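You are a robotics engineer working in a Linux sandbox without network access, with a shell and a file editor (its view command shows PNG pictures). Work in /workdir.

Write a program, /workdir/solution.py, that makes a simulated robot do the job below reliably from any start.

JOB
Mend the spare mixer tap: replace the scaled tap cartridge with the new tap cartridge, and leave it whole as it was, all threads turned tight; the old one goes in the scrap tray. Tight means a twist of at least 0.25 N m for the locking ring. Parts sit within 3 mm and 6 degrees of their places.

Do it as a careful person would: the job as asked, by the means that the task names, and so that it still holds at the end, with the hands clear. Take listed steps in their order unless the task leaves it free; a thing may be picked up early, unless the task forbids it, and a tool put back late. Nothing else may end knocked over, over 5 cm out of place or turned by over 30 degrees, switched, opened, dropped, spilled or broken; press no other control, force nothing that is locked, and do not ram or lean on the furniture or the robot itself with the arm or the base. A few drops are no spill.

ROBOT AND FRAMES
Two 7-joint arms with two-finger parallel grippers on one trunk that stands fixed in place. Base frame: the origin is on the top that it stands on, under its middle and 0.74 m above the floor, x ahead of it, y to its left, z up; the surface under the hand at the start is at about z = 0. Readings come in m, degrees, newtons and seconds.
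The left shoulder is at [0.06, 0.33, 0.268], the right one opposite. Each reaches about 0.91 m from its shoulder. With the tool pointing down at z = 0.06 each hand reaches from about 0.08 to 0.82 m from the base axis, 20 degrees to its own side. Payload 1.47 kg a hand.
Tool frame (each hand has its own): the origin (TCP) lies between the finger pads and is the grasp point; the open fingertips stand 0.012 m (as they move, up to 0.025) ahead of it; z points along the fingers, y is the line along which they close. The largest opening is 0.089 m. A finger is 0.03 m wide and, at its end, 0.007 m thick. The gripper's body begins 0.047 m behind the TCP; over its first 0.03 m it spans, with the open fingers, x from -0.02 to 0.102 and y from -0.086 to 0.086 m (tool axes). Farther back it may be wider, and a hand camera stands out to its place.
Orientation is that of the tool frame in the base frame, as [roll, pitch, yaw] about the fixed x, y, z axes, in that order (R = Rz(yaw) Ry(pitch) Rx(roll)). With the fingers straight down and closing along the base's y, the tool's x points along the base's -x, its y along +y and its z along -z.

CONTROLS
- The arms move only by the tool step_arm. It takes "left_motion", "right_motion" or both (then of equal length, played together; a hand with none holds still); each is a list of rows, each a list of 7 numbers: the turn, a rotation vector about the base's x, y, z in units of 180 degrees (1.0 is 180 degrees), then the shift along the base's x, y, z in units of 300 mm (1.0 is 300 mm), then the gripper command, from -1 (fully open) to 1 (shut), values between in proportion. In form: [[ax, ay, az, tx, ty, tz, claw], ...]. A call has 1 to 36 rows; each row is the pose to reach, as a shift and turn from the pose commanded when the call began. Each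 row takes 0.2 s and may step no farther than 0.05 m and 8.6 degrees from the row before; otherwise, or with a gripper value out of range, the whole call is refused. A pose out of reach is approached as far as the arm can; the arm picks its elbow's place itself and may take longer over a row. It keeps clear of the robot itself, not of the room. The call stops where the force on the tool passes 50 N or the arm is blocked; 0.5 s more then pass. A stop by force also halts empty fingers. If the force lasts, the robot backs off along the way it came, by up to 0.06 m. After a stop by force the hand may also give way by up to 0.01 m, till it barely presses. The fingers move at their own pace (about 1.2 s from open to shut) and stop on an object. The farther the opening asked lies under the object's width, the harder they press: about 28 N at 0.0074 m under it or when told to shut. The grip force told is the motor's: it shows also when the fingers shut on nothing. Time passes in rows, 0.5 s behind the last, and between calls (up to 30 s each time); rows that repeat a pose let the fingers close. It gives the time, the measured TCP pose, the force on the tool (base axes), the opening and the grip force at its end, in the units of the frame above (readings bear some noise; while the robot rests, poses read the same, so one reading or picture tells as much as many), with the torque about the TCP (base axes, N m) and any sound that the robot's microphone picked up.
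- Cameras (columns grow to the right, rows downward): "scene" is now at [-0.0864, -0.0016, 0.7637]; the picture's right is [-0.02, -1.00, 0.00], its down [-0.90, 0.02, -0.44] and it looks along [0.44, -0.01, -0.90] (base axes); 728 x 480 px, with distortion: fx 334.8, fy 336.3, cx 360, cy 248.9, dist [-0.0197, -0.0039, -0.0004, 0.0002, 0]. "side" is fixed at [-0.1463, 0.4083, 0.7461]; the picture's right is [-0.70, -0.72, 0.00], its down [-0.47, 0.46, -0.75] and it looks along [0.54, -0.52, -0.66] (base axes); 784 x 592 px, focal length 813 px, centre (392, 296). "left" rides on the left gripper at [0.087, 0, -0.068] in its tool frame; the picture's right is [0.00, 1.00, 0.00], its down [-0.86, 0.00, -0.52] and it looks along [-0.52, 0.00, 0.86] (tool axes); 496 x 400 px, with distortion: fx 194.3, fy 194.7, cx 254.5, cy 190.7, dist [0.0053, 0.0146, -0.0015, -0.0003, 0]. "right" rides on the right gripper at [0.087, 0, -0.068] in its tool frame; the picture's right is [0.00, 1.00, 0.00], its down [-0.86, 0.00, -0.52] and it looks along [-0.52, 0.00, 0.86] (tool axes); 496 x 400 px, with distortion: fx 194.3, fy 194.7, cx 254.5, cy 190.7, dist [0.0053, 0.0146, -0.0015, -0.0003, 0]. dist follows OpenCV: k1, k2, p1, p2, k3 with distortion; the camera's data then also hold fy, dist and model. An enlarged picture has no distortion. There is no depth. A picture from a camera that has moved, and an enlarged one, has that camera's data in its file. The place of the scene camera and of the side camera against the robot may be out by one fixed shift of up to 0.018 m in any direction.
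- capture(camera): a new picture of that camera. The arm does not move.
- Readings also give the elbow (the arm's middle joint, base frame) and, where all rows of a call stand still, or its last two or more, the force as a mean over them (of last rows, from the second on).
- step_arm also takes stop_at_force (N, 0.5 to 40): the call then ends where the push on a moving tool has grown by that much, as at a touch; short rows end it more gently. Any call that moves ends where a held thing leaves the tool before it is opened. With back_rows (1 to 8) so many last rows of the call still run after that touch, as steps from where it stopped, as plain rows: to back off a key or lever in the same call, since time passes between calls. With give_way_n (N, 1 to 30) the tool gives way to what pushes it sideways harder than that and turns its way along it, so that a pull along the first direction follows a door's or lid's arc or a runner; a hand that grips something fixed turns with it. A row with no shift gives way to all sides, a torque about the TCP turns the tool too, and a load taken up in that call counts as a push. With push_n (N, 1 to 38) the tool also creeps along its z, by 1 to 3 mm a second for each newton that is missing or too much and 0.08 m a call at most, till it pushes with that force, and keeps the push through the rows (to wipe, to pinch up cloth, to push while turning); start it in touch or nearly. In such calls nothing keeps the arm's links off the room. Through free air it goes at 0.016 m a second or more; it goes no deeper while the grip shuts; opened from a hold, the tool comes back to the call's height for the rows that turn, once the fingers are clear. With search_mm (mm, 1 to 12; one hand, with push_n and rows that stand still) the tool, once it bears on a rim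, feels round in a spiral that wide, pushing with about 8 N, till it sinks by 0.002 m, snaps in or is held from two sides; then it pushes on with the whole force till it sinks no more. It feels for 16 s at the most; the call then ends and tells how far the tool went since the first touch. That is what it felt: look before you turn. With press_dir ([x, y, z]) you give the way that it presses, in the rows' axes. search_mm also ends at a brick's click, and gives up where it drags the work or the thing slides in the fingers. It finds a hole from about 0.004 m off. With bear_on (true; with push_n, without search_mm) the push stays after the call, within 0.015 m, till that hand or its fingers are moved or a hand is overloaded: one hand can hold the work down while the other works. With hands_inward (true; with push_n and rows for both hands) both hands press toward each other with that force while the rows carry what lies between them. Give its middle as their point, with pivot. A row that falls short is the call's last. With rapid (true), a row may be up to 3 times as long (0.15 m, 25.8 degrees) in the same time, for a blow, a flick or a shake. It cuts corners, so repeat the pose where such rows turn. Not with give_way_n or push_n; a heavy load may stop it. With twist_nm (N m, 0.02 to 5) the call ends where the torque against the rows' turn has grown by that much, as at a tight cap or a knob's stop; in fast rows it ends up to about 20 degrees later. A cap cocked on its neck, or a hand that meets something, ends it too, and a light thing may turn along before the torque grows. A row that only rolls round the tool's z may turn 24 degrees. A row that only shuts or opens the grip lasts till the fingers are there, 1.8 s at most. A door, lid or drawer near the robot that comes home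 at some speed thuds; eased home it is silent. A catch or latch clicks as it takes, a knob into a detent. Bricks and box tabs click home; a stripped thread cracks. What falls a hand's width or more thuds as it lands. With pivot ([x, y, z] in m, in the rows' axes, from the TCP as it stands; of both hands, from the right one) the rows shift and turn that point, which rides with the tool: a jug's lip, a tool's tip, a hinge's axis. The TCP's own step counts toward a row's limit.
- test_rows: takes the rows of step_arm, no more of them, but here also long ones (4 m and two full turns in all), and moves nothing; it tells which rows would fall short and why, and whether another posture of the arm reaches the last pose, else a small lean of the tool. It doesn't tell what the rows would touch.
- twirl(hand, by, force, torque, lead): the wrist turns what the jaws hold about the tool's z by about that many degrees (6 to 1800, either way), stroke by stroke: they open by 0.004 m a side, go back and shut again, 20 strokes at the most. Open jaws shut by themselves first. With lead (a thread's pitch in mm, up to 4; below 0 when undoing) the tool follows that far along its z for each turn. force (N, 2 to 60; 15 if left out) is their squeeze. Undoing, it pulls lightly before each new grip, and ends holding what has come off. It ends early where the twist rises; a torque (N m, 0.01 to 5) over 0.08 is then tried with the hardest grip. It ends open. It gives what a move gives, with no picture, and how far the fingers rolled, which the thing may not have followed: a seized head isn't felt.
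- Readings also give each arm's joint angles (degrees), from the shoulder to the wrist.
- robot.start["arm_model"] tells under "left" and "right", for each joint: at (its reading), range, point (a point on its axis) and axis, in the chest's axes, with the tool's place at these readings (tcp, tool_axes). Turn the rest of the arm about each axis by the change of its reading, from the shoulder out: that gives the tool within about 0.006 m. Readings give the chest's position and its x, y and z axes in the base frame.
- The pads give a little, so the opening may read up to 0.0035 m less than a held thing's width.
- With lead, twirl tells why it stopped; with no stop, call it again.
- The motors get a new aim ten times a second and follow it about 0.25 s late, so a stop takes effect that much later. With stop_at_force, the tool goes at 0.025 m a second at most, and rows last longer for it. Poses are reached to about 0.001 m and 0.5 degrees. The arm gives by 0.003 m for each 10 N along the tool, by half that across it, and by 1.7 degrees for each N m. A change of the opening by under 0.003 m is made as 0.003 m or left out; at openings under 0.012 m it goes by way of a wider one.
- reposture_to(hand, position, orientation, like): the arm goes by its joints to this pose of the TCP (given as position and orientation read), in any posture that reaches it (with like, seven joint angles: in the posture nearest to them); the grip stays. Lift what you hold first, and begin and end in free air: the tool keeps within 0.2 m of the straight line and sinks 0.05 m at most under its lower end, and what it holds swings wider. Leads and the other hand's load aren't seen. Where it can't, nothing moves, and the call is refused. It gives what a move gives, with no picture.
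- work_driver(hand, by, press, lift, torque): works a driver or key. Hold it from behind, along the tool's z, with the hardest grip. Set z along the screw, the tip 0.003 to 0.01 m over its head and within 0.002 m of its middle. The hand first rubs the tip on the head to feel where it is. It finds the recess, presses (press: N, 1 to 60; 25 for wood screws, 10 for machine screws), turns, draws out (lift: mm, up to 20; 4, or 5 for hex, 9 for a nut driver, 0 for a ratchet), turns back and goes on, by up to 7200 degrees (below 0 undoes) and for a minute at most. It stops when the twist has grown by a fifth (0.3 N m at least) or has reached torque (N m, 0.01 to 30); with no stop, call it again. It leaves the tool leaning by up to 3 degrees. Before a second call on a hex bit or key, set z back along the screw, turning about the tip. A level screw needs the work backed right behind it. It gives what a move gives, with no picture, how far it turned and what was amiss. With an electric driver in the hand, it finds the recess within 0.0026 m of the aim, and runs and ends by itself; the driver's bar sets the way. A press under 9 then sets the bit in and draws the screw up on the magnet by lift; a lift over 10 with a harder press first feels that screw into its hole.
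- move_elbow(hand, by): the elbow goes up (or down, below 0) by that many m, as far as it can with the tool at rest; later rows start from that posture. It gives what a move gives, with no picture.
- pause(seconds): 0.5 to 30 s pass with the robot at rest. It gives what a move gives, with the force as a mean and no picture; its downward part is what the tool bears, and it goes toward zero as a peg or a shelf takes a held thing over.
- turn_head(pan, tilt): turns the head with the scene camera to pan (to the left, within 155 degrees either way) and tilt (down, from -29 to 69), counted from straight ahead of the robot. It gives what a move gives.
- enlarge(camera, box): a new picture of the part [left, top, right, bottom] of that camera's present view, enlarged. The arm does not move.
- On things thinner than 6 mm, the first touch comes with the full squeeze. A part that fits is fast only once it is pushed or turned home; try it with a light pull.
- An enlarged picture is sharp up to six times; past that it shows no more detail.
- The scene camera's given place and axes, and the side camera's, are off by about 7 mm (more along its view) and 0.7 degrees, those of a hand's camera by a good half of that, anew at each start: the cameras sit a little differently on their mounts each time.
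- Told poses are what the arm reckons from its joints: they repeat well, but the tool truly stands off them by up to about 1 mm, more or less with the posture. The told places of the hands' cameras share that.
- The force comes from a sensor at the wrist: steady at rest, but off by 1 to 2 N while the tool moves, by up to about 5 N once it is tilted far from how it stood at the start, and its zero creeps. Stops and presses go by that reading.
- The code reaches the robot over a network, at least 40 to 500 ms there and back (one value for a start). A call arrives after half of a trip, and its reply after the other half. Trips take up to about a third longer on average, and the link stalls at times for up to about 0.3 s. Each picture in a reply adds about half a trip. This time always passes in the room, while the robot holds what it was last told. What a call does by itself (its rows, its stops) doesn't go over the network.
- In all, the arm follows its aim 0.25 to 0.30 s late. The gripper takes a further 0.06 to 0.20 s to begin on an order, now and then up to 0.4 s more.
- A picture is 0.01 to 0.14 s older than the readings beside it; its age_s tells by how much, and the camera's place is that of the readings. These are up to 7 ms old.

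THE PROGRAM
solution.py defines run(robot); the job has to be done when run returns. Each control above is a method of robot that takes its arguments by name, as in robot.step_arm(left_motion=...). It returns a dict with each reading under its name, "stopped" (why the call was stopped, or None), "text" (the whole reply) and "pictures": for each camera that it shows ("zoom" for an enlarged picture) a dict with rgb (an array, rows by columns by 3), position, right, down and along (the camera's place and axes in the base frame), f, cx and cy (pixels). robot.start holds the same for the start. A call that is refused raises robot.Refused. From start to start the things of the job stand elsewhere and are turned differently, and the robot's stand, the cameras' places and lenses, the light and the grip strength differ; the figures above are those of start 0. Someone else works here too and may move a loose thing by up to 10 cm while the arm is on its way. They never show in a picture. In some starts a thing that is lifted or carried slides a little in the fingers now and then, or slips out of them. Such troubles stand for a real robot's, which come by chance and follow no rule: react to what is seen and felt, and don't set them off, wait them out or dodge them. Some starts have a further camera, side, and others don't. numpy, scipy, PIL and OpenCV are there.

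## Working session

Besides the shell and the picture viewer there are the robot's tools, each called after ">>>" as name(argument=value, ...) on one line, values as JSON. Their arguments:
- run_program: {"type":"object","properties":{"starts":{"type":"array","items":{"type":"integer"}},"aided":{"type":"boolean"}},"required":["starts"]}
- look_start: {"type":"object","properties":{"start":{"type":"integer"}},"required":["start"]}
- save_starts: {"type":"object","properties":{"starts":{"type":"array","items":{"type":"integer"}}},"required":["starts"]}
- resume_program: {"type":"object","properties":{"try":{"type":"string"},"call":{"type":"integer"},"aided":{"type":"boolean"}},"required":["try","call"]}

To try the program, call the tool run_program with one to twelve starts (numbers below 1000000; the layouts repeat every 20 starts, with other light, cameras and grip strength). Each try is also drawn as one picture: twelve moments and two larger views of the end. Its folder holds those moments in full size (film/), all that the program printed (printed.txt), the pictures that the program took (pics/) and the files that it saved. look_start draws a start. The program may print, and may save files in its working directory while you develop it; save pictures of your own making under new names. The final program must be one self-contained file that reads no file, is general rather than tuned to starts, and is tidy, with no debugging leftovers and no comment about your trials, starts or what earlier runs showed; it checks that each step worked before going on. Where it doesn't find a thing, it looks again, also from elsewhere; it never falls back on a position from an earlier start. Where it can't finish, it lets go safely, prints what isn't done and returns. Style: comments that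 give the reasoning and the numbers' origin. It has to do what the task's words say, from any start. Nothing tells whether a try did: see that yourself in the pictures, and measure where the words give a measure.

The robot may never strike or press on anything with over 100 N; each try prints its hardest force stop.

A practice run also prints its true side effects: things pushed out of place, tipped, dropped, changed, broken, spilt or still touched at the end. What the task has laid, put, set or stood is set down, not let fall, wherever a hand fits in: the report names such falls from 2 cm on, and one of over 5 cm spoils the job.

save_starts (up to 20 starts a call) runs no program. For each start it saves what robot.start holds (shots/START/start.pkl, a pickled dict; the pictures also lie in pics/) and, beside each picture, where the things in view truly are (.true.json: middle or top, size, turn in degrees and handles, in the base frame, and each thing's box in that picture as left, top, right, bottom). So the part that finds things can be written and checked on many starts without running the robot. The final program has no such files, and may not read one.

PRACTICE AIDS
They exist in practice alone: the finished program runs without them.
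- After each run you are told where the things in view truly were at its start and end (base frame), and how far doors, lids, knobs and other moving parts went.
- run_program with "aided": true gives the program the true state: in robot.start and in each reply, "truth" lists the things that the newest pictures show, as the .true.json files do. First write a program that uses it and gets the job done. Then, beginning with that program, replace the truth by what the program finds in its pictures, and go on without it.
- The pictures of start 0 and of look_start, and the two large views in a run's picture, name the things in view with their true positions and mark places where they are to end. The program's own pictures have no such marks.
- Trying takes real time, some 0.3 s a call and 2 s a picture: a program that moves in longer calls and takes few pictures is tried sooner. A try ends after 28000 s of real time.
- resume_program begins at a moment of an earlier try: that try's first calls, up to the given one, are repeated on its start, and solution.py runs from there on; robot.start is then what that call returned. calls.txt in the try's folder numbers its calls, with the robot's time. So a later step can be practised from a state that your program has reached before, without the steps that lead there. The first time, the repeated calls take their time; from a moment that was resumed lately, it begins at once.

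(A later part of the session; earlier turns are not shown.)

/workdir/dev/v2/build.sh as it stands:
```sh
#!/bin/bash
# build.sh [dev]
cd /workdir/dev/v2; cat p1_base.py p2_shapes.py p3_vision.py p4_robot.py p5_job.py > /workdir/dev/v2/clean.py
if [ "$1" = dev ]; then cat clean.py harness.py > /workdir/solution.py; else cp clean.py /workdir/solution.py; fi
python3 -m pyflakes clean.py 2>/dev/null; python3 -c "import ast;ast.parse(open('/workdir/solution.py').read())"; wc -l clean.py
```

```bash
cd /workdir/dev/v3 && ls -la && cat build.sh && wc -l p*.py && ls /workdir/runs | tail -5
```

```text
total 284
drwxr-xr-x 2 agent agent  4096 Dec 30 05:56 .
drwxr-xr-x 6 agent agent  4096 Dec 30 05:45 ..
-rw-r--r-- 1 agent agent  1338 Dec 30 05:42 brief.py
-rwxr-xr-x 1 agent agent   378 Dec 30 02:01 build.sh
-rw-r--r-- 1 agent agent 98858 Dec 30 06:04 clean.py
-rw-r--r-- 1 agent agent  1471 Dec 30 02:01 drops.py
-rw-r--r-- 1 agent agent   256 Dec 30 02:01 ed.py
-rw-r--r-- 1 agent agent  5638 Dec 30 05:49 harness.py
-rw-r--r-- 1 agent agent  3293 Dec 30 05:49 mock.py
-rw-r--r-- 1 agent agent  1166 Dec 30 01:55 o.py
-rw-r--r-- 1 agent agent  4266 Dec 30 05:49 p1_base.py
-rw-r--r-- 1 agent agent 19409 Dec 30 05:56 p2_shapes.py
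-rw-r--r-- 1 agent agent  8602 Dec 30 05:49 p3_vision.py
-rw-r--r-- 1 agent agent 10085 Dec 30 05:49 p4_robot.py
-rw-r--r-- 1 agent agent 12852 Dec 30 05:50 p5_scene.py
-rw-r--r-- 1 agent agent 16683 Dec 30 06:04 p6_scout.py
-rw-r--r-- 1 agent agent 26961 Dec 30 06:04 p7_job.py
-rwxr-xr-x 1 agent agent   285 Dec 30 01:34 rep.sh
-rw-r--r-- 1 agent agent  3809 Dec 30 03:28 replay.py
-rw-r--r-- 1 agent agent   948 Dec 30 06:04 t.py
-rw-r--r-- 1 agent agent  1390 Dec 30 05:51 tc.py
-rw-r--r-- 1 agent agent  2182 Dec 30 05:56 th.py
-rw-r--r-- 1 agent agent  1498 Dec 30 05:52 tv.py
-rw-r--r-- 1 agent agent   857 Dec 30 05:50 tw.py
#!/bin/bash
# build.sh [dev [extra.py]]
cd /workdir/dev/v3; cat p[1-7]_*.py > clean.py
if [ "$1" = dev ]; then cat clean.py harness.py $2 > /workdir/solution.py; else cp clean.py /workdir/solution.py; fi
python3 -m pyflakes clean.py 2>/dev/null; python3 -c "import ast;ast.parse(open('/workdir/solution.py').read())"; wc -l clean.py; awk 'length>120{print "long",FNR}' clean.py
  141 p1_base.py
  373 p2_shapes.py
  156 p3_vision.py
  213 p4_robot.py
  264 p5_scene.py
  293 p6_scout.py
  559 p7_job.py
 1999 total
026_start5
026_start6
026_start7
026_start8
026_start9
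```

```bash
cd /workdir/dev/v3 && cat p1_base.py p2_shapes.py
```

```text
"""Replace the cartridge of a mixer tap.

The handle, the dome cover, the locking ring and the old cartridge come off in that order, and
the parts go back on in reverse with the new cartridge. The left hand does the work. The right
one holds the loose-standing tap down while parts are pulled off, and helps to turn over a part
that has fallen on its head. Things are found by matching their known shapes to pictures, and
are measured again just before each grip. A step that goes wrong is taken up again from what a
new look shows.
"""
import functools
import heapq
import itertools
import operator
from collections import namedtuple

import cv2
import numpy as np
from scipy import ndimage
from scipy.optimize import least_squares
from scipy.spatial.transform import Rotation


class Mishap(Exception):
    """A step went wrong; it may be tried again after a new look."""


class Failed(Exception):
    """The job cannot go on."""


# ------------------------------------------------------------------ geometry
# Metres and degrees throughout; only the shapes are written in millimetres.

MM = 0.001
AHEAD, LEFT, UP = np.eye(3)
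STILL = np.zeros(3)


def wrap(angle):
    return (angle + 180) % 360 - 180


def heading(azimuth):
    return np.array([np.cos(np.radians(azimuth)), np.sin(np.radians(azimuth)), 0])


def bearing(vector):
    return float(np.degrees(np.arctan2(vector[1], vector[0])))


def length(vectors):
    return np.linalg.norm(vectors, axis=-1)


def apart(a, b):
    """Distance as seen from above."""
    return length((a - b)[..., :2])


def at(xy, z):
    return np.array([xy[0], xy[1], z])


def turn(axis, angle):
    return Rotation.from_rotvec(np.asarray(axis, float) * angle, degrees=True).as_matrix()


def pointing_down(azimuth):
    """Tool axes with the fingers down and the hand camera out toward this azimuth."""
    return np.column_stack([heading(azimuth), heading(azimuth - 90), -UP])


def grid(centre, reach, step):
    """Level square of points round a centre."""
    line = np.arange(-round(reach / step), round(reach / step) + 1) * step
    return centre + np.stack(np.meshgrid(line, line, [0]), -1).reshape(-1, 3)


class Pose:
    """A frame: its axes as columns, and its origin. Called on points, it carries them outward."""

    def __init__(self, rot, pos=STILL):
        self.rot, self.pos = rot, pos

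    def __matmul__(self, other):
        return Pose(self.rot @ other.rot, self.rot @ other.pos + self.pos)

    def __call__(self, points):
        return points @ self.rot.T + self.pos

    def inverse(self):
        return Pose(self.rot.T, -self.pos @ self.rot)

    def shifted(self, shift):
        return Pose(self.rot, self.pos + shift)

    def raised_to(self, height):
        return Pose(self.rot, at(self.pos, max(height, self.pos[2])))

    def turn_to(self, other):
        """Rotation vector, in the outer frame, that gives this frame the other's axes."""
        return Rotation.from_matrix(other.rot @ self.rot.T).as_rotvec(degrees=True)

    def is_near(self, other, distance, angle):
        return length(other.pos - self.pos) < distance and length(self.turn_to(other)) < angle

    @property
    def yaw(self):
        return bearing(self.rot[:, 0])

    @property
    def tilt(self):
        """Angle between the z axis and straight up."""
        return float(np.degrees(np.arccos(np.clip(self.rot[2, 2], -1, 1))))

    @property
    def plain(self):
        """Whether the z axis points straight up, straight down or level."""
        return abs(self.tilt - 90 * round(self.tilt / 90)) < 0.1

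    @property
    def lean(self):
        """Of a tool: the rotation vector that swings its fingers out from straight down."""
        return heading(bearing(self.rot[:, 2]) - 90) * (180 - self.tilt)

    @property
    def plumb_yaw(self):
        """Of a tool: its yaw once the fingers are swung back to straight down."""
        return bearing(turn(self.lean, -1) @ self.rot[:, 0])

    def back(self, distance):
        """Of a tool: drawn back along its fingers."""
        return self.shifted(-distance * self.rot[:, 2])


def upright(pos=STILL, yaw=0.0):
    return Pose(turn(UP, yaw), pos)


def yaws(start, stop, step):
    return [upright(yaw=yaw) for yaw in np.arange(start, stop, step)]


# -------------------------------------------------------------------- shapes
# Sizes are measured in enlarged pictures of the things, and checked against the finger gap.

# Colours as (log red/green, log blue/green, tolerance). Such ratios hardly change with the light.
COLOURS = {
    "green": (-0.16, -0.15, 0.14), "red": (0.90, -0.09, 0.45), "blue": (-0.50, 0.45, 0.50),
    "grey": (0.06, -0.04, 0.17), "brass": (0.27, -0.86, 0.32), "scale": (0.14, -0.26, 0.22),
    "wood": (0.27, -0.42, 0.2),
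}


def circle(r, z, y=0.0, count=12):
    """Points on a level circle."""
    angle = np.arange(count) * 2 * np.pi / count
    return np.column_stack([r * np.cos(angle), y + r * np.sin(angle), np.full(count, z)])


def flank(r, z):
    """Points round an upright cylinder, and its normals there."""
    return circle(r, z, count=24), circle(1, 0, count=24)


class Shape:
    """A rigid thing as a camera sees it: edges, solids and patches of colour."""

    def __init__(self, in_sight=0.4):
        self.in_sight = in_sight    # the share of its edges that a view must show for a full score
        self.edges = []     # (points, tangents, weight): edges fixed on the thing
        self.rods = []      # (start, end, radius, bore, weight): solid, with sides that show as edges
        self.boxes = []     # (low corner, high corner): solid
        self.patches = []   # (colour, points, normals): those on chrome have normals
        self.skins = {}

    def rim(self, r, z, weight=1.0, y=0.0):
        count = int(np.clip(2 * r, 10, 36))
        tangents = np.cross(UP, circle(1, 0, count=count))
        self.edges.append((circle(r, z, y, count) * MM, tangents, weight))
        return self

    def line(self, start, end, weight=1.0):
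        along = np.subtract(end, start)
        points = start + np.linspace(0.06, 0.94, 14)[:, None] * along
        self.edges.append((points * MM, np.tile(along / length(along), (14, 1)), weight))
        return self

    def frame(self, corners, weight=1.0):
        for start, end in zip(corners, np.roll(corners, 1, axis=0)):
            self.line(start, end, weight)
        return self

    def rod(self, start, end, r, weight=1.0, bore=0.0):
        self.rods.append((np.multiply(start, MM), np.multiply(end, MM), r * MM, bore * MM, weight))
        return self

    def wall(self, r, bottom, top, weight=1.0, bore=0.0):
        return self.rod((0, 0, bottom), (0, 0, top), r, weight, bore)

    def box(self, low, high):
        self.boxes.append((np.multiply(low, MM), np.multiply(high, MM)))
        return self

    def patch(self, colour, *points):
        self.patches.append((colour, np.vstack(points) * MM, None))
        return self

    def chrome(self, *faces, colour="grey"):
        """A patch on polished metal, from pairs of points and normals."""
        points, normals = zip(*(np.broadcast_arrays(*face) for face in faces))
        self.patches.append((colour, np.vstack(points) * MM, np.vstack(normals)))
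        return self

    def add(self, other, lift):
        self.edges += [(points + lift, tangents, weight) for points, tangents, weight in other.edges]
        self.rods += [(start + lift, end + lift, *rest) for start, end, *rest in other.rods]
        self.boxes += [(low + lift, high + lift) for low, high in other.boxes]
        self.patches += [(colour, points + lift, normals) for colour, points, normals in other.patches]
        return self

    def middle(self):
        points = np.vstack([edge[0] for edge in self.edges])
        return (points.min(0) + points.max(0)) / 2

    def extent(self):
        return length(np.ptp(np.vstack([edge[0] for edge in self.edges]), axis=0))

    def skin(self, step=0.004):
        """Points on the surfaces of the solids, at most step apart."""
        def spread(low, high):
            return np.linspace(low, high, int(np.ceil(length(np.atleast_1d(high - low)) / step)) + 1)
        if step not in self.skins:
            points = []
            for (low, high), face in itertools.product(self.boxes, range(3)):
                lines = [[a, b] if k == face else spread(a, b) for k, (a, b) in enumerate(zip(low, high))]
                points.append(np.stack(np.meshgrid(*lines), -1).reshape(-1, 3))
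            for start, end, r, bore, _ in self.rods:
                axes = Rotation.align_vectors([end - start], [UP])[0].as_matrix()
                hoop = circle(1, 0, count=int(np.ceil(2 * np.pi * r / step)) + 3) @ axes.T
                points += [middle + hoop * r for middle in spread(start, end)]
                points += [middle + hoop * inner for middle in (start, end) for inner in spread(bore, r)]
            self.skins[step] = np.vstack(points)
        return self.skins[step]

    def resting(self, rot):
        """The pose with these axes that has the middle over the origin and the lowest point at height 0."""
        return Pose(rot, -at(rot @ self.middle, (self.skin() @ rot[2]).min()))

    def touches(self, points, margin):
        """Whether any point comes this near to one of the boxes."""
        return any(((points > low - margin) & (points < high + margin)).all(-1).any() for low, high in self.boxes)

    def outline(self, eye):
        """Edge points, their tangents and weights, with the rods' sides as seen from eye."""
        edges = list(self.edges)
        for start, end, r, _, weight in self.rods:
            axis = (end - start) / length(end - start)
            toward = eye - start - axis * ((eye - start) @ axis)
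            if weight and length(toward) > r:
                graze = np.degrees(np.arccos(r / length(toward)))
                count = int(np.clip(length(end - start) / 0.003, 4, 14))
                middle = start + np.linspace(0.1, 0.9, count)[:, None] * (end - start)
                for side in (graze, -graze):
                    out = turn(axis, side) @ toward * r / length(toward)
                    edges.append((middle + out, np.tile(axis, (count, 1)), weight))
        return (np.vstack([edge[0] for edge in edges]), np.vstack([edge[1] for edge in edges]),
                np.concatenate([np.full(len(edge[0]), edge[2]) for edge in edges]))

    def spots(self, eye, up):
        """(colour, points) of the patches that eye sees. Chrome counts only where it mirrors what is
        above: elsewhere it takes the table's colour."""
        for colour, points, normals in self.patches:
            if normals is not None:
                rays = (eye - points) / length(eye - points)[:, None]
                points = points[2 * (rays * normals).sum(-1) * (normals @ up) - rays @ up > 0.3]
            yield colour, points[~self.hides(points, eye)]

    def hides(self, points, eye):
        """Which points have a solid between them and the eye.

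        Each ray is cut to the stretches that lie inside a solid: one for a box, and for a rod one
        on either side of its bore. The solids are taken a little small, so that they do not hide
        their own edges.
        """
        shrink, rays = 0.2 * MM, eye - points + 1e-9
        stretches = []
        for low, high in self.boxes:
            cuts = np.sort([(low + shrink - points) / rays, (high - shrink - points) / rays], axis=0)
            stretches.append((cuts[0].max(-1), cuts[1].min(-1)))
        for start, end, r, bore, _ in self.rods:
            axis = (end - start) / length(end - start)
            ends = [(start - points) @ axis + shrink, (end - points) @ axis - shrink]
            enter, leave = np.sort(ends / (rays @ axis), axis=0)
            out, across = np.cross(points - start, axis), np.cross(rays, axis)
            rate = (across ** 2).sum(-1)
            nearest = -(out * across).sum(-1) / rate
            outer, inner = (np.sqrt(np.maximum(nearest ** 2 - ((out ** 2).sum(-1) - radius ** 2) / rate, 0))
                            for radius in (r - shrink, bore + shrink))
            for near, far in ((nearest - outer, nearest - inner), (nearest + inner, nearest + outer)):
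                stretches.append((np.maximum(near, enter), np.minimum(far, leave)))
        first = 1.5 * MM / length(rays)
        return np.any([np.maximum(enter, first) < np.minimum(leave, 1) for enter, leave in stretches], axis=0)


def handle_shape():
    """x runs along the lever; the blue dot lies to its left."""
    shape = Shape(0.6).wall(22, 0, 27.4, 0.5).wall(18.6, 27, 31, 0)
    shape.rim(21.7, 0.2, 0.5).rim(22, 27.4).rim(18.6, 31).rim(7.3, 0, 1.5)
    shape.rim(2.5, 31, 2, y=8).rim(2.5, 31, 2, y=-8)
    for half, tip, levels in ((10, 89, (23, 28.4)), (8.5, 87.5, (21.4, 30))):      # the lever is chamfered
        shape.box((18, -half, levels[0]), (tip, half, levels[1]))
        for z in levels:
            shape.line((22, half, z), (86, half, z), 0.7).line((22, -half, z), (86, -half, z), 0.7)
            shape.line((tip, -6, z), (tip, 6, z), 0.3)
    spine = np.linspace((30, 0, 25.7), (82, 0, 25.7), 8)
    shape.chrome((circle(14, 31), UP), (circle(14, 0), -UP), flank(22, 7), flank(22, 17))
    shape.chrome(*[(spine + out, out / length(out)) for out in (10 * LEFT, -10 * LEFT, 4.3 * UP, -4.3 * UP)])
    return shape.chrome(([(0, 8, 31)], UP), colour="blue").chrome(([(0, -8, 31)], UP), colour="red")


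def dome_shape():
    shape = Shape(0.6).wall(27.5, 0, 22.8, 0.5, bore=24.5).wall(26.1, 22, 26, 0, bore=23)
    shape.wall(25, 25.5, 26.5, 0, bore=13.1).wall(21, 25.5, 27.6, 0, bore=13.1)
    shape.rim(27.4, 0.2, 0.6).rim(27.5, 22.8, 0.5).rim(26.1, 26).rim(13.1, 27.6, 1.5).rim(13.1, 25.8)
    return shape.chrome((circle(18, 28), UP), (circle(18, 25), -UP), flank(27.5, 11))


def ring_shape():
    shape = Shape(0.6).wall(24, 0, 16.5, bore=20.6).wall(22, 15, 18, 0, bore=12.6)
    shape.rim(24, 0).rim(24, 16.5, 0.5).rim(23.2, 17.6, 0.5).rim(12.6, 18).rim(20.6, 0).rim(12.6, 15, 0.5)
    return shape.patch("brass", circle(18.5, 18), circle(24, 8), circle(17, 15))


def cartridge_shape(body, head):
    shape = Shape(0.6).wall(16, 0, 2, 0).wall(17.5, 1, 37).wall(12, 36, 52.5).wall(10, 52, 54, 0).wall(4.5, 53, 74.4)
    shape.rim(16, 0).rim(17.5, 1.2, 0.5).rim(17.5, 3.7, 0.7).rim(17.5, 6.2, 0.7).rim(17.5, 37)
    shape.rim(12, 37.5).rim(12, 52.5).rim(11, 54.2).rim(4.5, 74.5, 2).rim(3, 76)
    shape.patch(body, circle(17.5, 15), circle(17.5, 28), circle(15, 37))
    return shape.patch(head, circle(8.5, 54), circle(12, 47))


def body_shape():
    """The bare tap on its block; x runs along the spout."""
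    shape = Shape().box((-60, -60, 0), (120, 60, 36))
    end_piece = Shape().wall(12, 78, 101, 0).wall(8.3, 101, 107, 0).rim(12, 101.5).rim(8.3, 107.3)
    for z, weight in ((36, 1.0), (0, 0.4)):
        shape.frame([(-60, -60, z), (120, -60, z), (120, 60, z), (-60, 60, z)], weight)
    shape.wall(27.5, 36, 132.3, 0.7).wall(20.6, 132, 146.8)
    shape.rim(30, 41, 0.7).rim(27.5, 132.3).rim(20.6, 134).rim(20.6, 146.8).rim(18.5, 147.6)
    shape.rod((27, 0, 78), (100, 0, 94), 11.4).add(end_piece, AHEAD * 0.1045)
    shape.chrome((np.linspace((40, 0, 92.6), (90, 0, 103.6), 8), UP))
    return shape.patch("brass", circle(20.6, 141))


def tray_shape(colour):
    shape = Shape().frame([(100, 100, 12), (100, -100, 12), (-100, -100, 12), (-100, 100, 12)])
    for low, high in ((-100, -93), (93, 100)):
        shape.box((low, -100, 0), (high, 100, 12)).box((-100, low, 0), (100, high, 12))
    return shape.patch(colour, grid(UP * 4, 80, 40))


def leaflet_shape():
    """A board that leans back along y from its foot edge, with its prop behind."""
    shape = Shape().frame([(-210, 0, 0), (210, 0, 0), (210, 135, 265), (-210, 135, 265)])
    for share in np.linspace(0.01, 1, 27):
        shape.box((-210, 135 * share, 265 * share - 10), (210, 193, 265 * share))
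    return shape.patch("grey", [(x, 135 * s, 265 * s) for x in (-195, 0, 195) for s in (0.05, 0.5, 0.95)])


def wall_shape():
    """The line where the table meets the wall; x points into the wall. That counts as 2 cm nearer."""
    shape, along = Shape().box((-20, -900, 895), (150, 900, 900)), range(-500, 500, 100)
    for y in along:
        shape.line((0, y, 0), (0, y + 100, 0))
    return shape.patch("wood", [(-50, y + 50, 0) for y in along]).patch("grey", [(0, y + 50, 60) for y in along])


def posts_shape():
    """The robot's own posts: those of the two arms, and that of the head, which leans back."""
    shape = Shape().wall(45, 0, 60, 0).box((0, -25, 0), (90, 25, 60)).rod((0, 0, 60), (-150, 0, 500), 25, 0)
    return shape.rod((60, 330, 0), (60, 330, 340), 70, 0).rod((60, -330, 0), (60, -330, 340), 70, 0)


def fingertips(gap):
    """How far the fingertips stand ahead of the TCP: they swing forward as they close."""
    return np.interp(gap, [0.024, 0.043, 0.055, 0.073, 0.089], [24.6, 23.4, 21.7, 17.5, 12]) * MM


@functools.cache
def hand_shape(gap, camera=True):
    """The gripper in its tool frame: fingers, knuckles, linkage, body, wrist and camera."""
    half, tip = gap / 2 / MM, fingertips(gap) / MM
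    shape = Shape()
    for side in (1, -1):
        for width, outer, back, front in ((15, 9, -20, tip), (15, 14, -20, tip - 18), (18, 30, -42, tip - 38)):
            low, high = sorted([side * half, side * (half + outer)])
            shape.box((-width, low, back), (width, high, front))
    shape.box((-20, -52 - 0.78 * half, -85), (20, 52 + 0.78 * half, -45)).box((-20, -49, -85), (35, 49, -47))
    shape.box((-35, -49, -160), (35, 49, -85)).box((-54, -16, -115), (-30, 16, -78)).wall(48, -300, -160, 0)
    return shape.box((0, -20, -97), (107, 20, -63)) if camera else shape


@functools.cache
def tap_shape(*parts):
    shape = body_shape()
    for part in parts:
        shape.add(part.shape, UP * part.seat)
    return shape


PARTS_TRAY, SCRAP_TRAY = tray_shape("green"), tray_shape("red")
LEAFLET, POSTS, WALL = leaflet_shape(), posts_shape(), wall_shape()
VEILED_TAP = body_shape().wall(36, 135, 190, 0)     # for when it is not known what lies on top
TRAY_FLOOR, BLOCK_TOP = 0.004, 0.036


# --------------------------------------------------------------------- parts

OPEN = 0.089        # the largest finger gap
SLACK = 0.018       # how much wider than a part the fingers open
CAMERA = np.array([0.087, 0, -0.068])       # in the tool frame

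FITTING, STANDING, CARRYING = range(3)      # what a grip is good for


class Grip(namedtuple("Grip", "pose width use cost")):
    """A tool pose, the finger gap there, what the grip is good for, and how much it is disliked."""

    def moved(self, by, cost=0.0):
        return self._replace(pose=by @ self.pose, cost=self.cost + cost)


@functools.cache
def hand_points(width):
    """Points on the gripper, both shut on this width and, unless that is nil, opened from it."""
    return np.vstack([hand_shape(gap).skin(0.012) for gap in (width, width and min(width + SLACK, OPEN))])


class Part:
    """A part of the tap; its origin is the middle of its bottom.

    width   the finger gap in the square grip from above, with which it is fitted
    reach   height of the TCP in that grip; the fingertips stay 2 to 4 mm clear of the table,
            or of the cartridge's shoulder
    seat    height of the part's bottom on the whole tap
    entry   height of its bottom when it can first touch the tap on its way down
    holds   (point, width, lines to close along), for gripping it when it has fallen
    """

    def __init__(self, name, shape, height, width, reach, seat, entry, holds, is_round=True):
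        self.name, self.shape, self.height, self.width, self.reach = name, shape, height, width, reach
        self.seat, self.entry, self.holds, self.is_round = seat, entry, holds, is_round

    def square_grip(self, azimuth):
        return Grip(Pose(pointing_down(azimuth), UP * self.reach), self.width, FITTING, 0.0)

    def square_grips(self):
        azimuths = range(0, 360, 15) if self.is_round else (0, 180, 15, -15, 165, 195)     # past the lever
        return [self.square_grip(azimuth) for azimuth in azimuths]

    def other_grips(self):
        """From all round each hold, deep and shallow, with the middle or the edge of the pads.

        The part can be stood up from a grip that keeps the hand above its bottom. Failing that, a
        grip from well below leaves its top free for the other hand.
        """
        grips = []
        for point, width, lines in self.holds:
            for line, angle, depth, aside in itertools.product(lines, range(0, 360, 15), (4, 10, 16), (0, 9, -9)):
                along = turn(line, angle) @ (AHEAD if line[2] else UP)
                rot = np.column_stack([np.cross(line, along), line, along])
                pose = Pose(rot, (point + rot @ (aside, 0, depth)) * MM).back(fingertips(width))
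                skin = pose.inverse()(self.shape.skin(0.006))
                if any(hand_shape(width + more).touches(skin, 0.002) for more in (0.006, SLACK)):
                    continue
                stands = length(pose.lean) < 50 and pose(hand_points(width))[:, 2].min() > 0.002
                cost = 1.5 + 0.003 * length(pose.lean) if stands else 2.5 + 0.04 * max(0, pose.tilt - 60)
                sight = pose(CAMERA) - self.shape.middle
                cost += 0.6 * (abs(sight[2]) > 0.87 * length(sight))    # seen end-on, its tilt cannot be told
                cost += 0.06 * abs(aside) - 0.02 * depth
                grips.append(Grip(pose, width, STANDING if stands else CARRYING, cost))
        return grips

    def levelled(self, pose):
        """The nearest stance that the part keeps on a level top. On its side, the handle dips by 8 degrees."""
        if self.is_round or not 45 < pose.tilt < 135:
            off = (pose.tilt + 45) % 90 - 45
            return self.shape.resting(turn(heading(bearing(pose.rot[:, 2]) - 90), off) @ pose.rot)
        return self.stances([90 * np.sign(pose.rot[2, 1])], [8], [pose.yaw])[0]

    def stances(self, rolls, pitches=(0,), headings=range(0, 360, 12)):
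        """The part rolled about its x axis, pitched and turned, on a floor at height 0."""
        attitudes = itertools.product(rolls, pitches, headings)
        if self.is_round:       # its heading counts only as far as its axis leans over
            counts = np.ceil(24 * np.sin(np.radians(rolls)) + 0.5).clip(0).astype(int)
            attitudes = [(roll, 0, 360 * k / count) for roll, count in zip(rolls, counts) for k in range(count)]
        return [self.shape.resting(Rotation.from_euler("xyz", angles, degrees=True).as_matrix())
                for angles in attitudes]


RADIAL = [heading(azimuth) for azimuth in range(0, 360, 15)]
HANDLE = Part("tap handle", handle_shape(), 0.031, 0.0435, 0.026, 0.166, 0.188, is_round=False,
              holds=[((0, 0, 13), 0.0435, RADIAL), ((0, 0, 15), 0.031, [UP, -UP]),
                     ((44, 0, 26), 0.02, [LEFT, -LEFT]), ((60, 0, 26), 0.02, [LEFT, -LEFT])])
DOME = Part("dome cover", dome_shape(), 0.028, 0.0548, 0.0255, 0.134, 0.156, [((0, 0, 11), 0.0548, RADIAL)])
RING = Part("locking ring", ring_shape(), 0.018, 0.0476, 0.0245, 0.137, 0.156, [((0, 0, 8), 0.0476, RADIAL)])
OLD, NEW = (Part(name, cartridge_shape(*colours), 0.076, 0.024, 0.065, 0.112, 0.148,
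                 [((0, 0, 22), 0.035, RADIAL), ((0, 0, 38), 0.076, [UP, -UP])])
            for name, colours in (("scaled cartridge", ("scale", "scale")), ("new cartridge", ("blue", "grey"))))
```

```bash
cd /workdir/dev/v3 && cat p3_vision.py p4_robot.py
```

```text
# -------------------------------------------------------------------- vision
# A thing is found by laying its shape over a picture: the score is high where the picture has
# edges along the shape's edges and the right colours on its patches. A true match scores 0.4
# to 1, chance stays under 0.3.

Match = namedtuple("Match", "pose score")
NO_MATCH = Match(None, 0.0)
by_score = operator.attrgetter("score")


def sliding(by, yaw=0.0, rise=0.0):
    """The moves, as (shift, turn), by which a standing thing's pose may be off."""
    moves = [(AHEAD * by, STILL), (LEFT * by, STILL)]
    return moves + [(STILL, UP * yaw)] * bool(yaw) + [(UP * rise, STILL)] * bool(rise)


def tumbling(by, angle, axes=(AHEAD, LEFT, UP)):
    """The same for a thing that may lie any way."""
    return sliding(by, rise=by) + [(STILL, axis * angle) for axis in axes]


class View:
    """An undistorted picture with its camera, and the things known to stand in its way."""

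    def __init__(self, name, rgb, f, centre, camera, screens):
        self.name, self.rgb = name, rgb.astype(np.float32)
        self.f, self.centre, self.camera = f, np.array(centre), camera
        self.size = np.array(rgb.shape[1::-1])
        self.screens = [(shape, pose) for shape, pose in screens if self.covers(pose(shape.skin(0.012))).any()]
        self.maps = {}

    def pixels(self, points):
        seen = self.camera.inverse()(points)
        return seen[..., :2] / np.maximum(seen[..., 2:], MM) * self.f + self.centre

    def covers(self, points):
        pixels = self.pixels(points)
        return ((pixels > 2) & (pixels < self.size - 3)).all(-1)

    def shows(self, points):
        """Which points are in the picture and not hidden."""
        shown = self.covers(points)
        for shape, pose in self.screens:
            local = pose.inverse()
            shown &= ~shape.hides(local(points), local(self.camera.pos))
        return shown

    def sample(self, image, points):
        """Values of a picture-sized array at a table of points; 0 outside the picture."""
        return cv2.remap(image, self.pixels(points).astype(np.float32), None, cv2.INTER_LINEAR)

    def hues(self):
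        red, green, blue = cv2.split(np.log(cv2.GaussianBlur(self.rgb, (0, 0), 1) + 4))
        return np.dstack([red - green, blue - green])

    def colour(self, name):
        """1 where the picture has this colour, falling to 0 beyond its tolerance."""
        if name not in self.maps:
            off = length(self.hues() - COLOURS[name][:2]) / COLOURS[name][2]
            glare = self.rgb.max(-1) > 250      # a burnt-out pixel may be of any colour
            self.maps[name] = np.maximum(1 / (1 + off ** 4), 0.6 * glare).astype(np.float32)
        return self.maps[name]

    def edges(self, blur):
        """Edge direction as a doubled angle, so that light-dark and dark-light count alike.

        Strength is taken against the neighbourhood, as chrome gives faint and glaring edges
        side by side. The floor of 0.04 keeps wood grain and picture noise from counting.
        """
        blur = 2 ** (round(2 * np.log2(max(blur, 0.8))) / 2)
        if blur not in self.maps:
            image = cv2.GaussianBlur(np.log(self.rgb + 20), (0, 0), blur)
            image = 2 * image - image.mean(-1, keepdims=True)     # hue counts double
            dy, dx = (slope * blur for slope in np.gradient(image, axis=(0, 1)))
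            xx, yy, xy = (dx * dx).sum(-1), (dy * dy).sum(-1), (dx * dy).sum(-1)
            level = 0.3 * (xx + yy) + 1.2 * cv2.GaussianBlur(xx + yy, (0, 0), 2 * blur) + 0.04 ** 2
            self.maps[blur] = np.dstack([(xx - yy) / level, 2 * xy / level]).astype(np.float32)
        return self.maps[blur]

    def scorer(self, shape, pose, grain, judging=True, screened=True):
        """A function that rates poses near this one, with edges blurred to about grain.

        In judging, colours count too, and the scores of unlike poses can be compared.
        """
        eye = pose.inverse()(self.camera.pos)
        scale = self.f / max(self.camera.inverse()(pose(shape.middle))[2], 0.05)

        def shown(local):
            return (self.shows if screened else self.covers)(pose(local))
        outline = shape.outline(eye)
        points, tangents, weights = (column[~shape.hides(outline[0], eye)] for column in outline)
        pixels, kept = self.pixels(pose(points)), shown(points)
        if kept.sum() < 25:
            return lambda rots, places: np.zeros(len(places))
        if judging:     # edges that fall together in the picture count once
            _, cells, counts = np.unique(pixels // (0.004 * scale) @ (1, 1e4), return_inverse=True, return_counts=True)
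            weights = weights / counts[cells]
        # A few edges fit anywhere by chance, so a thing that shows few cannot score high.
        weights = weights * kept / (max(weights[kept].sum(), shape.in_sight * weights.sum()) + 4)
        step = self.pixels(pose(points + tangents * MM)) - pixels
        angle = 2 * np.arctan2(step[:, 1], step[:, 0])
        points, wanted = points[kept], (-np.column_stack([np.cos(angle), np.sin(angle)]) * weights[:, None])[kept]
        edges = self.edges(grain * scale)
        patches = [(self.colour(name), spots[shown(spots)]) for name, spots in shape.spots(eye, pose.rot[2]) if judging]

        def score(rots, places):
            def placed(local):
                return local @ np.swapaxes(rots, -1, -2) + places[:, None]
            fit = np.einsum("pnk,nk->p", self.sample(edges, placed(points)), wanted)
            hues = [self.sample(image, placed(spots)).mean(1) for image, spots in patches if len(spots)]
            return fit * (0.25 + 0.75 * np.mean(hues, 0) if hues else 0.6)
        return score

    def refine(self, shape, pose, moves, coarse, fine):
        """Best pose nearby: clouds of poses shrink round their best members, on ever sharper edges."""
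        random, pivot = np.random.default_rng(0), UP * shape.middle[2]
        moves = np.array([np.r_[shift, spin] for shift, spin in moves], float)
        for grain, width in zip(np.geomspace(coarse, fine, 3), (1, 0.5, 0.25)):
            score = self.scorer(shape, pose, grain, judging=False)
            middle, spread = np.zeros(len(moves)), np.eye(len(moves)) * width ** 2
            for _ in range(2 + len(moves)):
                cloud = random.multivariate_normal(middle, spread, 40 * len(moves))
                cloud[0] = middle
                rots = Rotation.from_rotvec((cloud @ moves)[:, 3:], degrees=True).as_matrix() @ pose.rot
                places = pose(pivot) - rots @ pivot + (cloud @ moves)[:, :3]
                best = np.argsort(-score(rots, places), kind="stable")[:len(cloud) // 8]
                off = cloud[best] - middle
                middle, spread = cloud[best].mean(0), 0.8 * off.T @ off / len(best) + 0.1 * spread
            pose = Pose(rots[best[0]], places[best[0]])
        return Match(pose, float(self.scorer(shape, pose, fine)(pose.rot, pose.pos[None])[0]))

    def search(self, shape, stances, places, step, moves, fine=0.0003, keep=4):
        """Try every stance shifted to every place (step apart) and refine the best few; best first.

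        The outline changes with the line of sight, so it is drawn anew for each tile of places
        that spans some 15 degrees of the view.
        """
        places = places[self.covers(places + stances[0](shape.middle))]
        if not len(places):
            return [NO_MATCH]
        span = max(0.09, 0.27 * length(places + stances[0].pos - self.camera.pos).min())
        tiles = np.unique((places - places.min(0)) // span, axis=0, return_inverse=True)[1].ravel()
        rated = np.zeros((len(stances), len(places)))
        for (row, stance), tile in itertools.product(enumerate(stances), np.unique(tiles)):
            some = places[tiles == tile]
            score = self.scorer(shape, stance.shifted(some.mean(0)), step / 2, screened=not tiles.any())
            rated[row, tiles == tile] = score(stance.rot, some + stance.pos)
        found, rots = [], np.array([stance.rot for stance in stances])
        while len(found) < keep and rated.max() > 0:
            row, column = np.unravel_index(rated.argmax(), rated.shape)
            alike = np.einsum("rij,ij->r", rots, rots[row]) > 2.7      # within 30 degrees
            rated[np.ix_(alike, length(places - places[column]) < 2.5 * step)] = 0
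            found.append(self.refine(shape, stances[row].shifted(places[column]), moves, max(step / 2, fine), fine))
        return sorted(found, key=by_score, reverse=True) or [NO_MATCH]


# --------------------------------------------------------------------- robot

GIVE = np.array([0.15, 0.15, 0.3]) * MM     # how far a hand that points down gives, per newton


class Rig:
    """The robot, with its latest readings and the sounds heard so far."""

    def __init__(self, robot):
        self.robot, self.readings, self.sounds = robot, robot.start, []

    def call(self, control, **arguments):
        reply = getattr(self.robot, control)(**arguments)
        if "left_position" in reply:
            self.readings = reply
        self.sounds += [line for line in reply["text"].splitlines() if line.startswith("heard")]
        return reply


class Hand:
    """One arm's readings, plain moves and reach."""

    def __init__(self, rig, name):
        self.rig, self.name, self.side = rig, name, 1 if name == "left" else -1
        self.shoulder = np.array([0.06, 0.33 * self.side, 0.268])
        self.asked_gap = self.gap if self.read("finger_force") < 5 else 0.0
        self.tare()

    def read(self, what):
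        return self.rig.readings[f"{self.name}_{what}"]

    @property
    def pose(self):
        rot = Rotation.from_euler("xyz", self.read("orientation"), degrees=True).as_matrix()
        return Pose(rot, np.array(self.read("position")))

    @property
    def gap(self):
        return self.read("finger_gap")

    def tare(self):
        """The wrist sensor's zero creeps, so it is taken anew just before each contact."""
        self.zero = np.r_[self.read("contact_force"), self.read("wrist_torque")]

    @property
    def force(self):
        return self.read("contact_force") - self.zero[:3]

    @property
    def twist(self):
        return self.read("wrist_torque")[2] - self.zero[5]

    def row(self, shift, spin):
        claw = np.clip(1 - 2 * self.asked_gap / OPEN, -1, 1)
        return [float(value) for value in (*np.divide(spin, 180), *np.divide(shift, 0.3), claw)]

    def move(self, shift=STILL, spin=STILL, gap=None, step=0.025, rate=8, rest=0, **stops):
        """Shift and turn, step and rate to a row, then rest some rows. Tells why it stopped."""
        if gap is not None:
            self.asked_gap = gap
        count = int(np.clip(np.ceil(max(length(shift) / step, length(spin) / rate)), 1, 36 - rest))
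        shares = np.minimum(np.arange(1, count + rest + 1) / count, 1)
        rows = [self.row(share * shift, share * spin) for share in shares]
        return self.rig.call("step_arm", **{self.name + "_motion": rows}, **stops)["stopped"]

    def go(self, pose, **how):
        return self.move(pose.pos - self.pose.pos, self.pose.turn_to(pose), **how)

    def reposture(self, pose, like):
        angles = Rotation.from_matrix(pose.rot).as_euler("xyz", degrees=True)
        self.rig.call("reposture_to", hand=self.name, position=list(pose.pos), orientation=list(angles), like=like)

    def settle(self, pose):
        """Work off the last millimetre, which a long move leaves."""
        for _ in range(3):
            if not self.pose.is_near(pose, 0.8 * MM, 0.5):
                self.go(pose, rest=1)

    def yield_and_feed(self, rise):
        """Go up or down a little, and sideways as far as the work pushes the hand."""
        self.move(at(np.clip(self.force, -8, 8) * GIVE, rise), rest=2)
        return self.force[2]

    def load(self, push=0.0):
        """Move till the hand presses down with this force, and with none sideways."""
        for _ in range(6):
            excess = self.force - UP * push
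            if length(excess) < 4:
                return
            self.move(np.clip(excess, -14, 14) * GIVE, rest=2)

    def azimuth(self, pos):
        return bearing(pos - self.shoulder)

    def wrist(self, pose):
        """In the arm model the wrist lies 0.247 m behind the TCP and 0.076 m off the tool's axis."""
        return pose(0.076 * heading(bearing(pose.inverse()(self.shoulder))) - 0.247 * UP)

    def forearm(self, pose):
        """Points under the forearm. It is 0.351 m long, the upper arm 0.298 m, and the elbow is up."""
        wrist = self.wrist(pose)
        span = length(wrist - self.shoulder)
        along = (span ** 2 + 0.298 ** 2 - 0.351 ** 2) / (2 * span)
        elbow = self.shoulder + (wrist - self.shoulder) * along / span + UP * np.sqrt(max(0.298 ** 2 - along ** 2, 0))
        girth = np.vstack([circle(50, 0), circle(35, -35), (0, 0, -50)]) * MM
        return (np.linspace(wrist, elbow, 10)[:, None] + girth).reshape(-1, 3)

    def roll(self, pose):
        """The last joint's angle at a pose, give or take the elbow's swing."""
        return wrap(pose.plumb_yaw - self.azimuth(self.wrist(pose)))

    def strain(self, pose):
        """How ill a pose suits the arm, which spans 0.18 to 0.64 m from shoulder to wrist.

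        A tool that leans outward comes in line with the forearm, where the wrist spins wildly.
        """
        roll, span = abs(self.roll(pose)), length(self.wrist(pose) - self.shoulder)
        if roll > 155 or not 0.18 < span < 0.64:
            return np.inf
        outward = pose.rot[:, 2] @ heading(self.azimuth(self.wrist(pose)))
        return 0.0003 * roll + 3 * max(0, 0.24 - span, span - 0.59) + max(0, outward - 0.3)

    def route(self, start, end, least=1):
        """Poses along a straight line, turning the way round that the last joint allows.

        They are near enough together for a plain turn to lead from each to the next.
        """
        first = self.azimuth(self.wrist(start)) + self.side * self.read("joint angles")[6]
        first += wrap(start.plumb_yaw - first)
        sweep = self.azimuth(self.wrist(end)) + self.roll(end) - first
        piece = 170 if max(length(start.lean), length(end.lean)) < 10 else 60
        shares = np.linspace(0, 1, max(least, int(abs(sweep) // piece) + 1) + 1)[1:]
        return [Pose(turn(start.lean + share * (end.lean - start.lean), 1) @ pointing_down(first + share * sweep),
                     start.pos + share * (end.pos - start.pos)) for share in shares]

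    def reaches(self, poses):
        """Whether the arm can go through these poses. Turns add up, also beyond half a turn."""
        rows, last = [], STILL
        for pose in poses:
            spin = self.pose.turn_to(pose)
            other_way = spin * (1 - 360 / max(length(spin), 1e-6))
            last = spin if length(spin - last) < length(other_way - last) else other_way
            rows.append(self.row(pose.pos - self.pose.pos, last))
        return "every row is in reach" in self.rig.call("test_rows", **{self.name + "_motion": rows})["text"]


class Eyes:
    """Takes views with the scene camera and the left hand's camera."""

    def __init__(self, rig, hand):
        self.rig, self.hand = rig, hand
        self.wide = {name: rig.readings["pictures"][name] for name in ("scene", "left")}
        self.mount = hand.pose.inverse() @ self.told(self.wide["left"])
        self.fix = upright()      # how the hand camera sits against its told pose

    @staticmethod
    def told(picture):
        axes = np.column_stack([picture["right"], picture["down"], picture["along"]])
        return Pose(Rotation.from_matrix(axes).as_matrix(), np.array(picture["position"]))

    def view(self, name, picture, rgb, screens):
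        camera = self.told(picture) @ self.fix if name == "left" else self.told(picture)
        return View(name, rgb, picture["f"], (picture["cx"], picture["cy"]), camera, screens)

    def look(self, name, screens=()):
        picture = self.wide[name] = self.rig.call("capture", camera=name)["pictures"][name]
        plain = np.array([[picture["f"], 0, picture["cx"]], [0, picture["f"], picture["cy"]], [0, 0, 1]])
        lens = plain.copy()
        lens[1, 1] = picture.get("fy", picture["f"])
        bend = cv2.initUndistortRectifyMap(lens, np.array(picture.get("dist", np.zeros(5)), float), None,
                                           plain, picture["rgb"].shape[1::-1], cv2.CV_32FC1)
        rgb = cv2.remap(picture["rgb"], *bend, cv2.INTER_LINEAR, borderMode=cv2.BORDER_REPLICATE)
        return self.view(name, picture, rgb, screens)

    def zoom(self, name, point, size, screens=()):
        """An enlarged view, about size metres high, round a point."""
        wide = self.wide[name]
        camera = self.hand.pose @ self.mount @ self.fix if name == "left" else self.told(wide)
        seen = camera.inverse()(point)
        scale, bounds = wide["f"] / max(seen[2], 0.05), np.array(wide["rgb"].shape[1::-1])
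        half = bounds * np.clip(size * scale / bounds[1], 1 / 6, 0.9) / 2     # sharp up to six times
        middle = np.clip(seen[:2] * scale + (wide["cx"], wide["cy"]), half, bounds - half)
        box = [int(value) for value in (*(middle - half), *(middle + half))]
        picture = self.rig.call("enlarge", camera=name, box=box)["pictures"]["zoom"]
        return self.view(name, picture, picture["rgb"], screens)

    def calibrate(self, sightings):
        """Correct the hand camera's pose so that several (view, pose) of the fitted handle agree.

        The camera is out by about 4 mm and 0.4 degrees, far more than the parts' play allows.
        Gives the tap's pose and the misfit that is left.
        """
        marks = circle(20, 31, count=4) * MM

        def fix(x):
            return Pose(Rotation.from_rotvec(x[3:6], degrees=True).as_matrix(), x[:3] * MM)

        def handle(x):
            return upright(at(x[6:8] * MM, HANDLE.seat), x[8])

        def misfits(x):
            errors = []
            for view, pose in sightings:
                seen = view.camera.inverse()(pose(marks))
                due = (view.camera @ self.fix.inverse() @ fix(x)).inverse()(handle(x)(marks))
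                errors.append((due * seen[:, 2:] / due[:, 2:] - seen)[:, :2] / (0.1 * MM))
            return np.r_[np.ravel(errors), x[:3] / 4, x[3:6] / 0.4]
        first = sightings[0][1]
        result = least_squares(misfits, np.r_[np.zeros(6), first.pos[:2] / MM, first.yaw])
        self.fix = fix(result.x)
        return handle(result.x).shifted(-UP * HANDLE.seat), np.std(result.fun[:-6]) * 0.1 * MM
```

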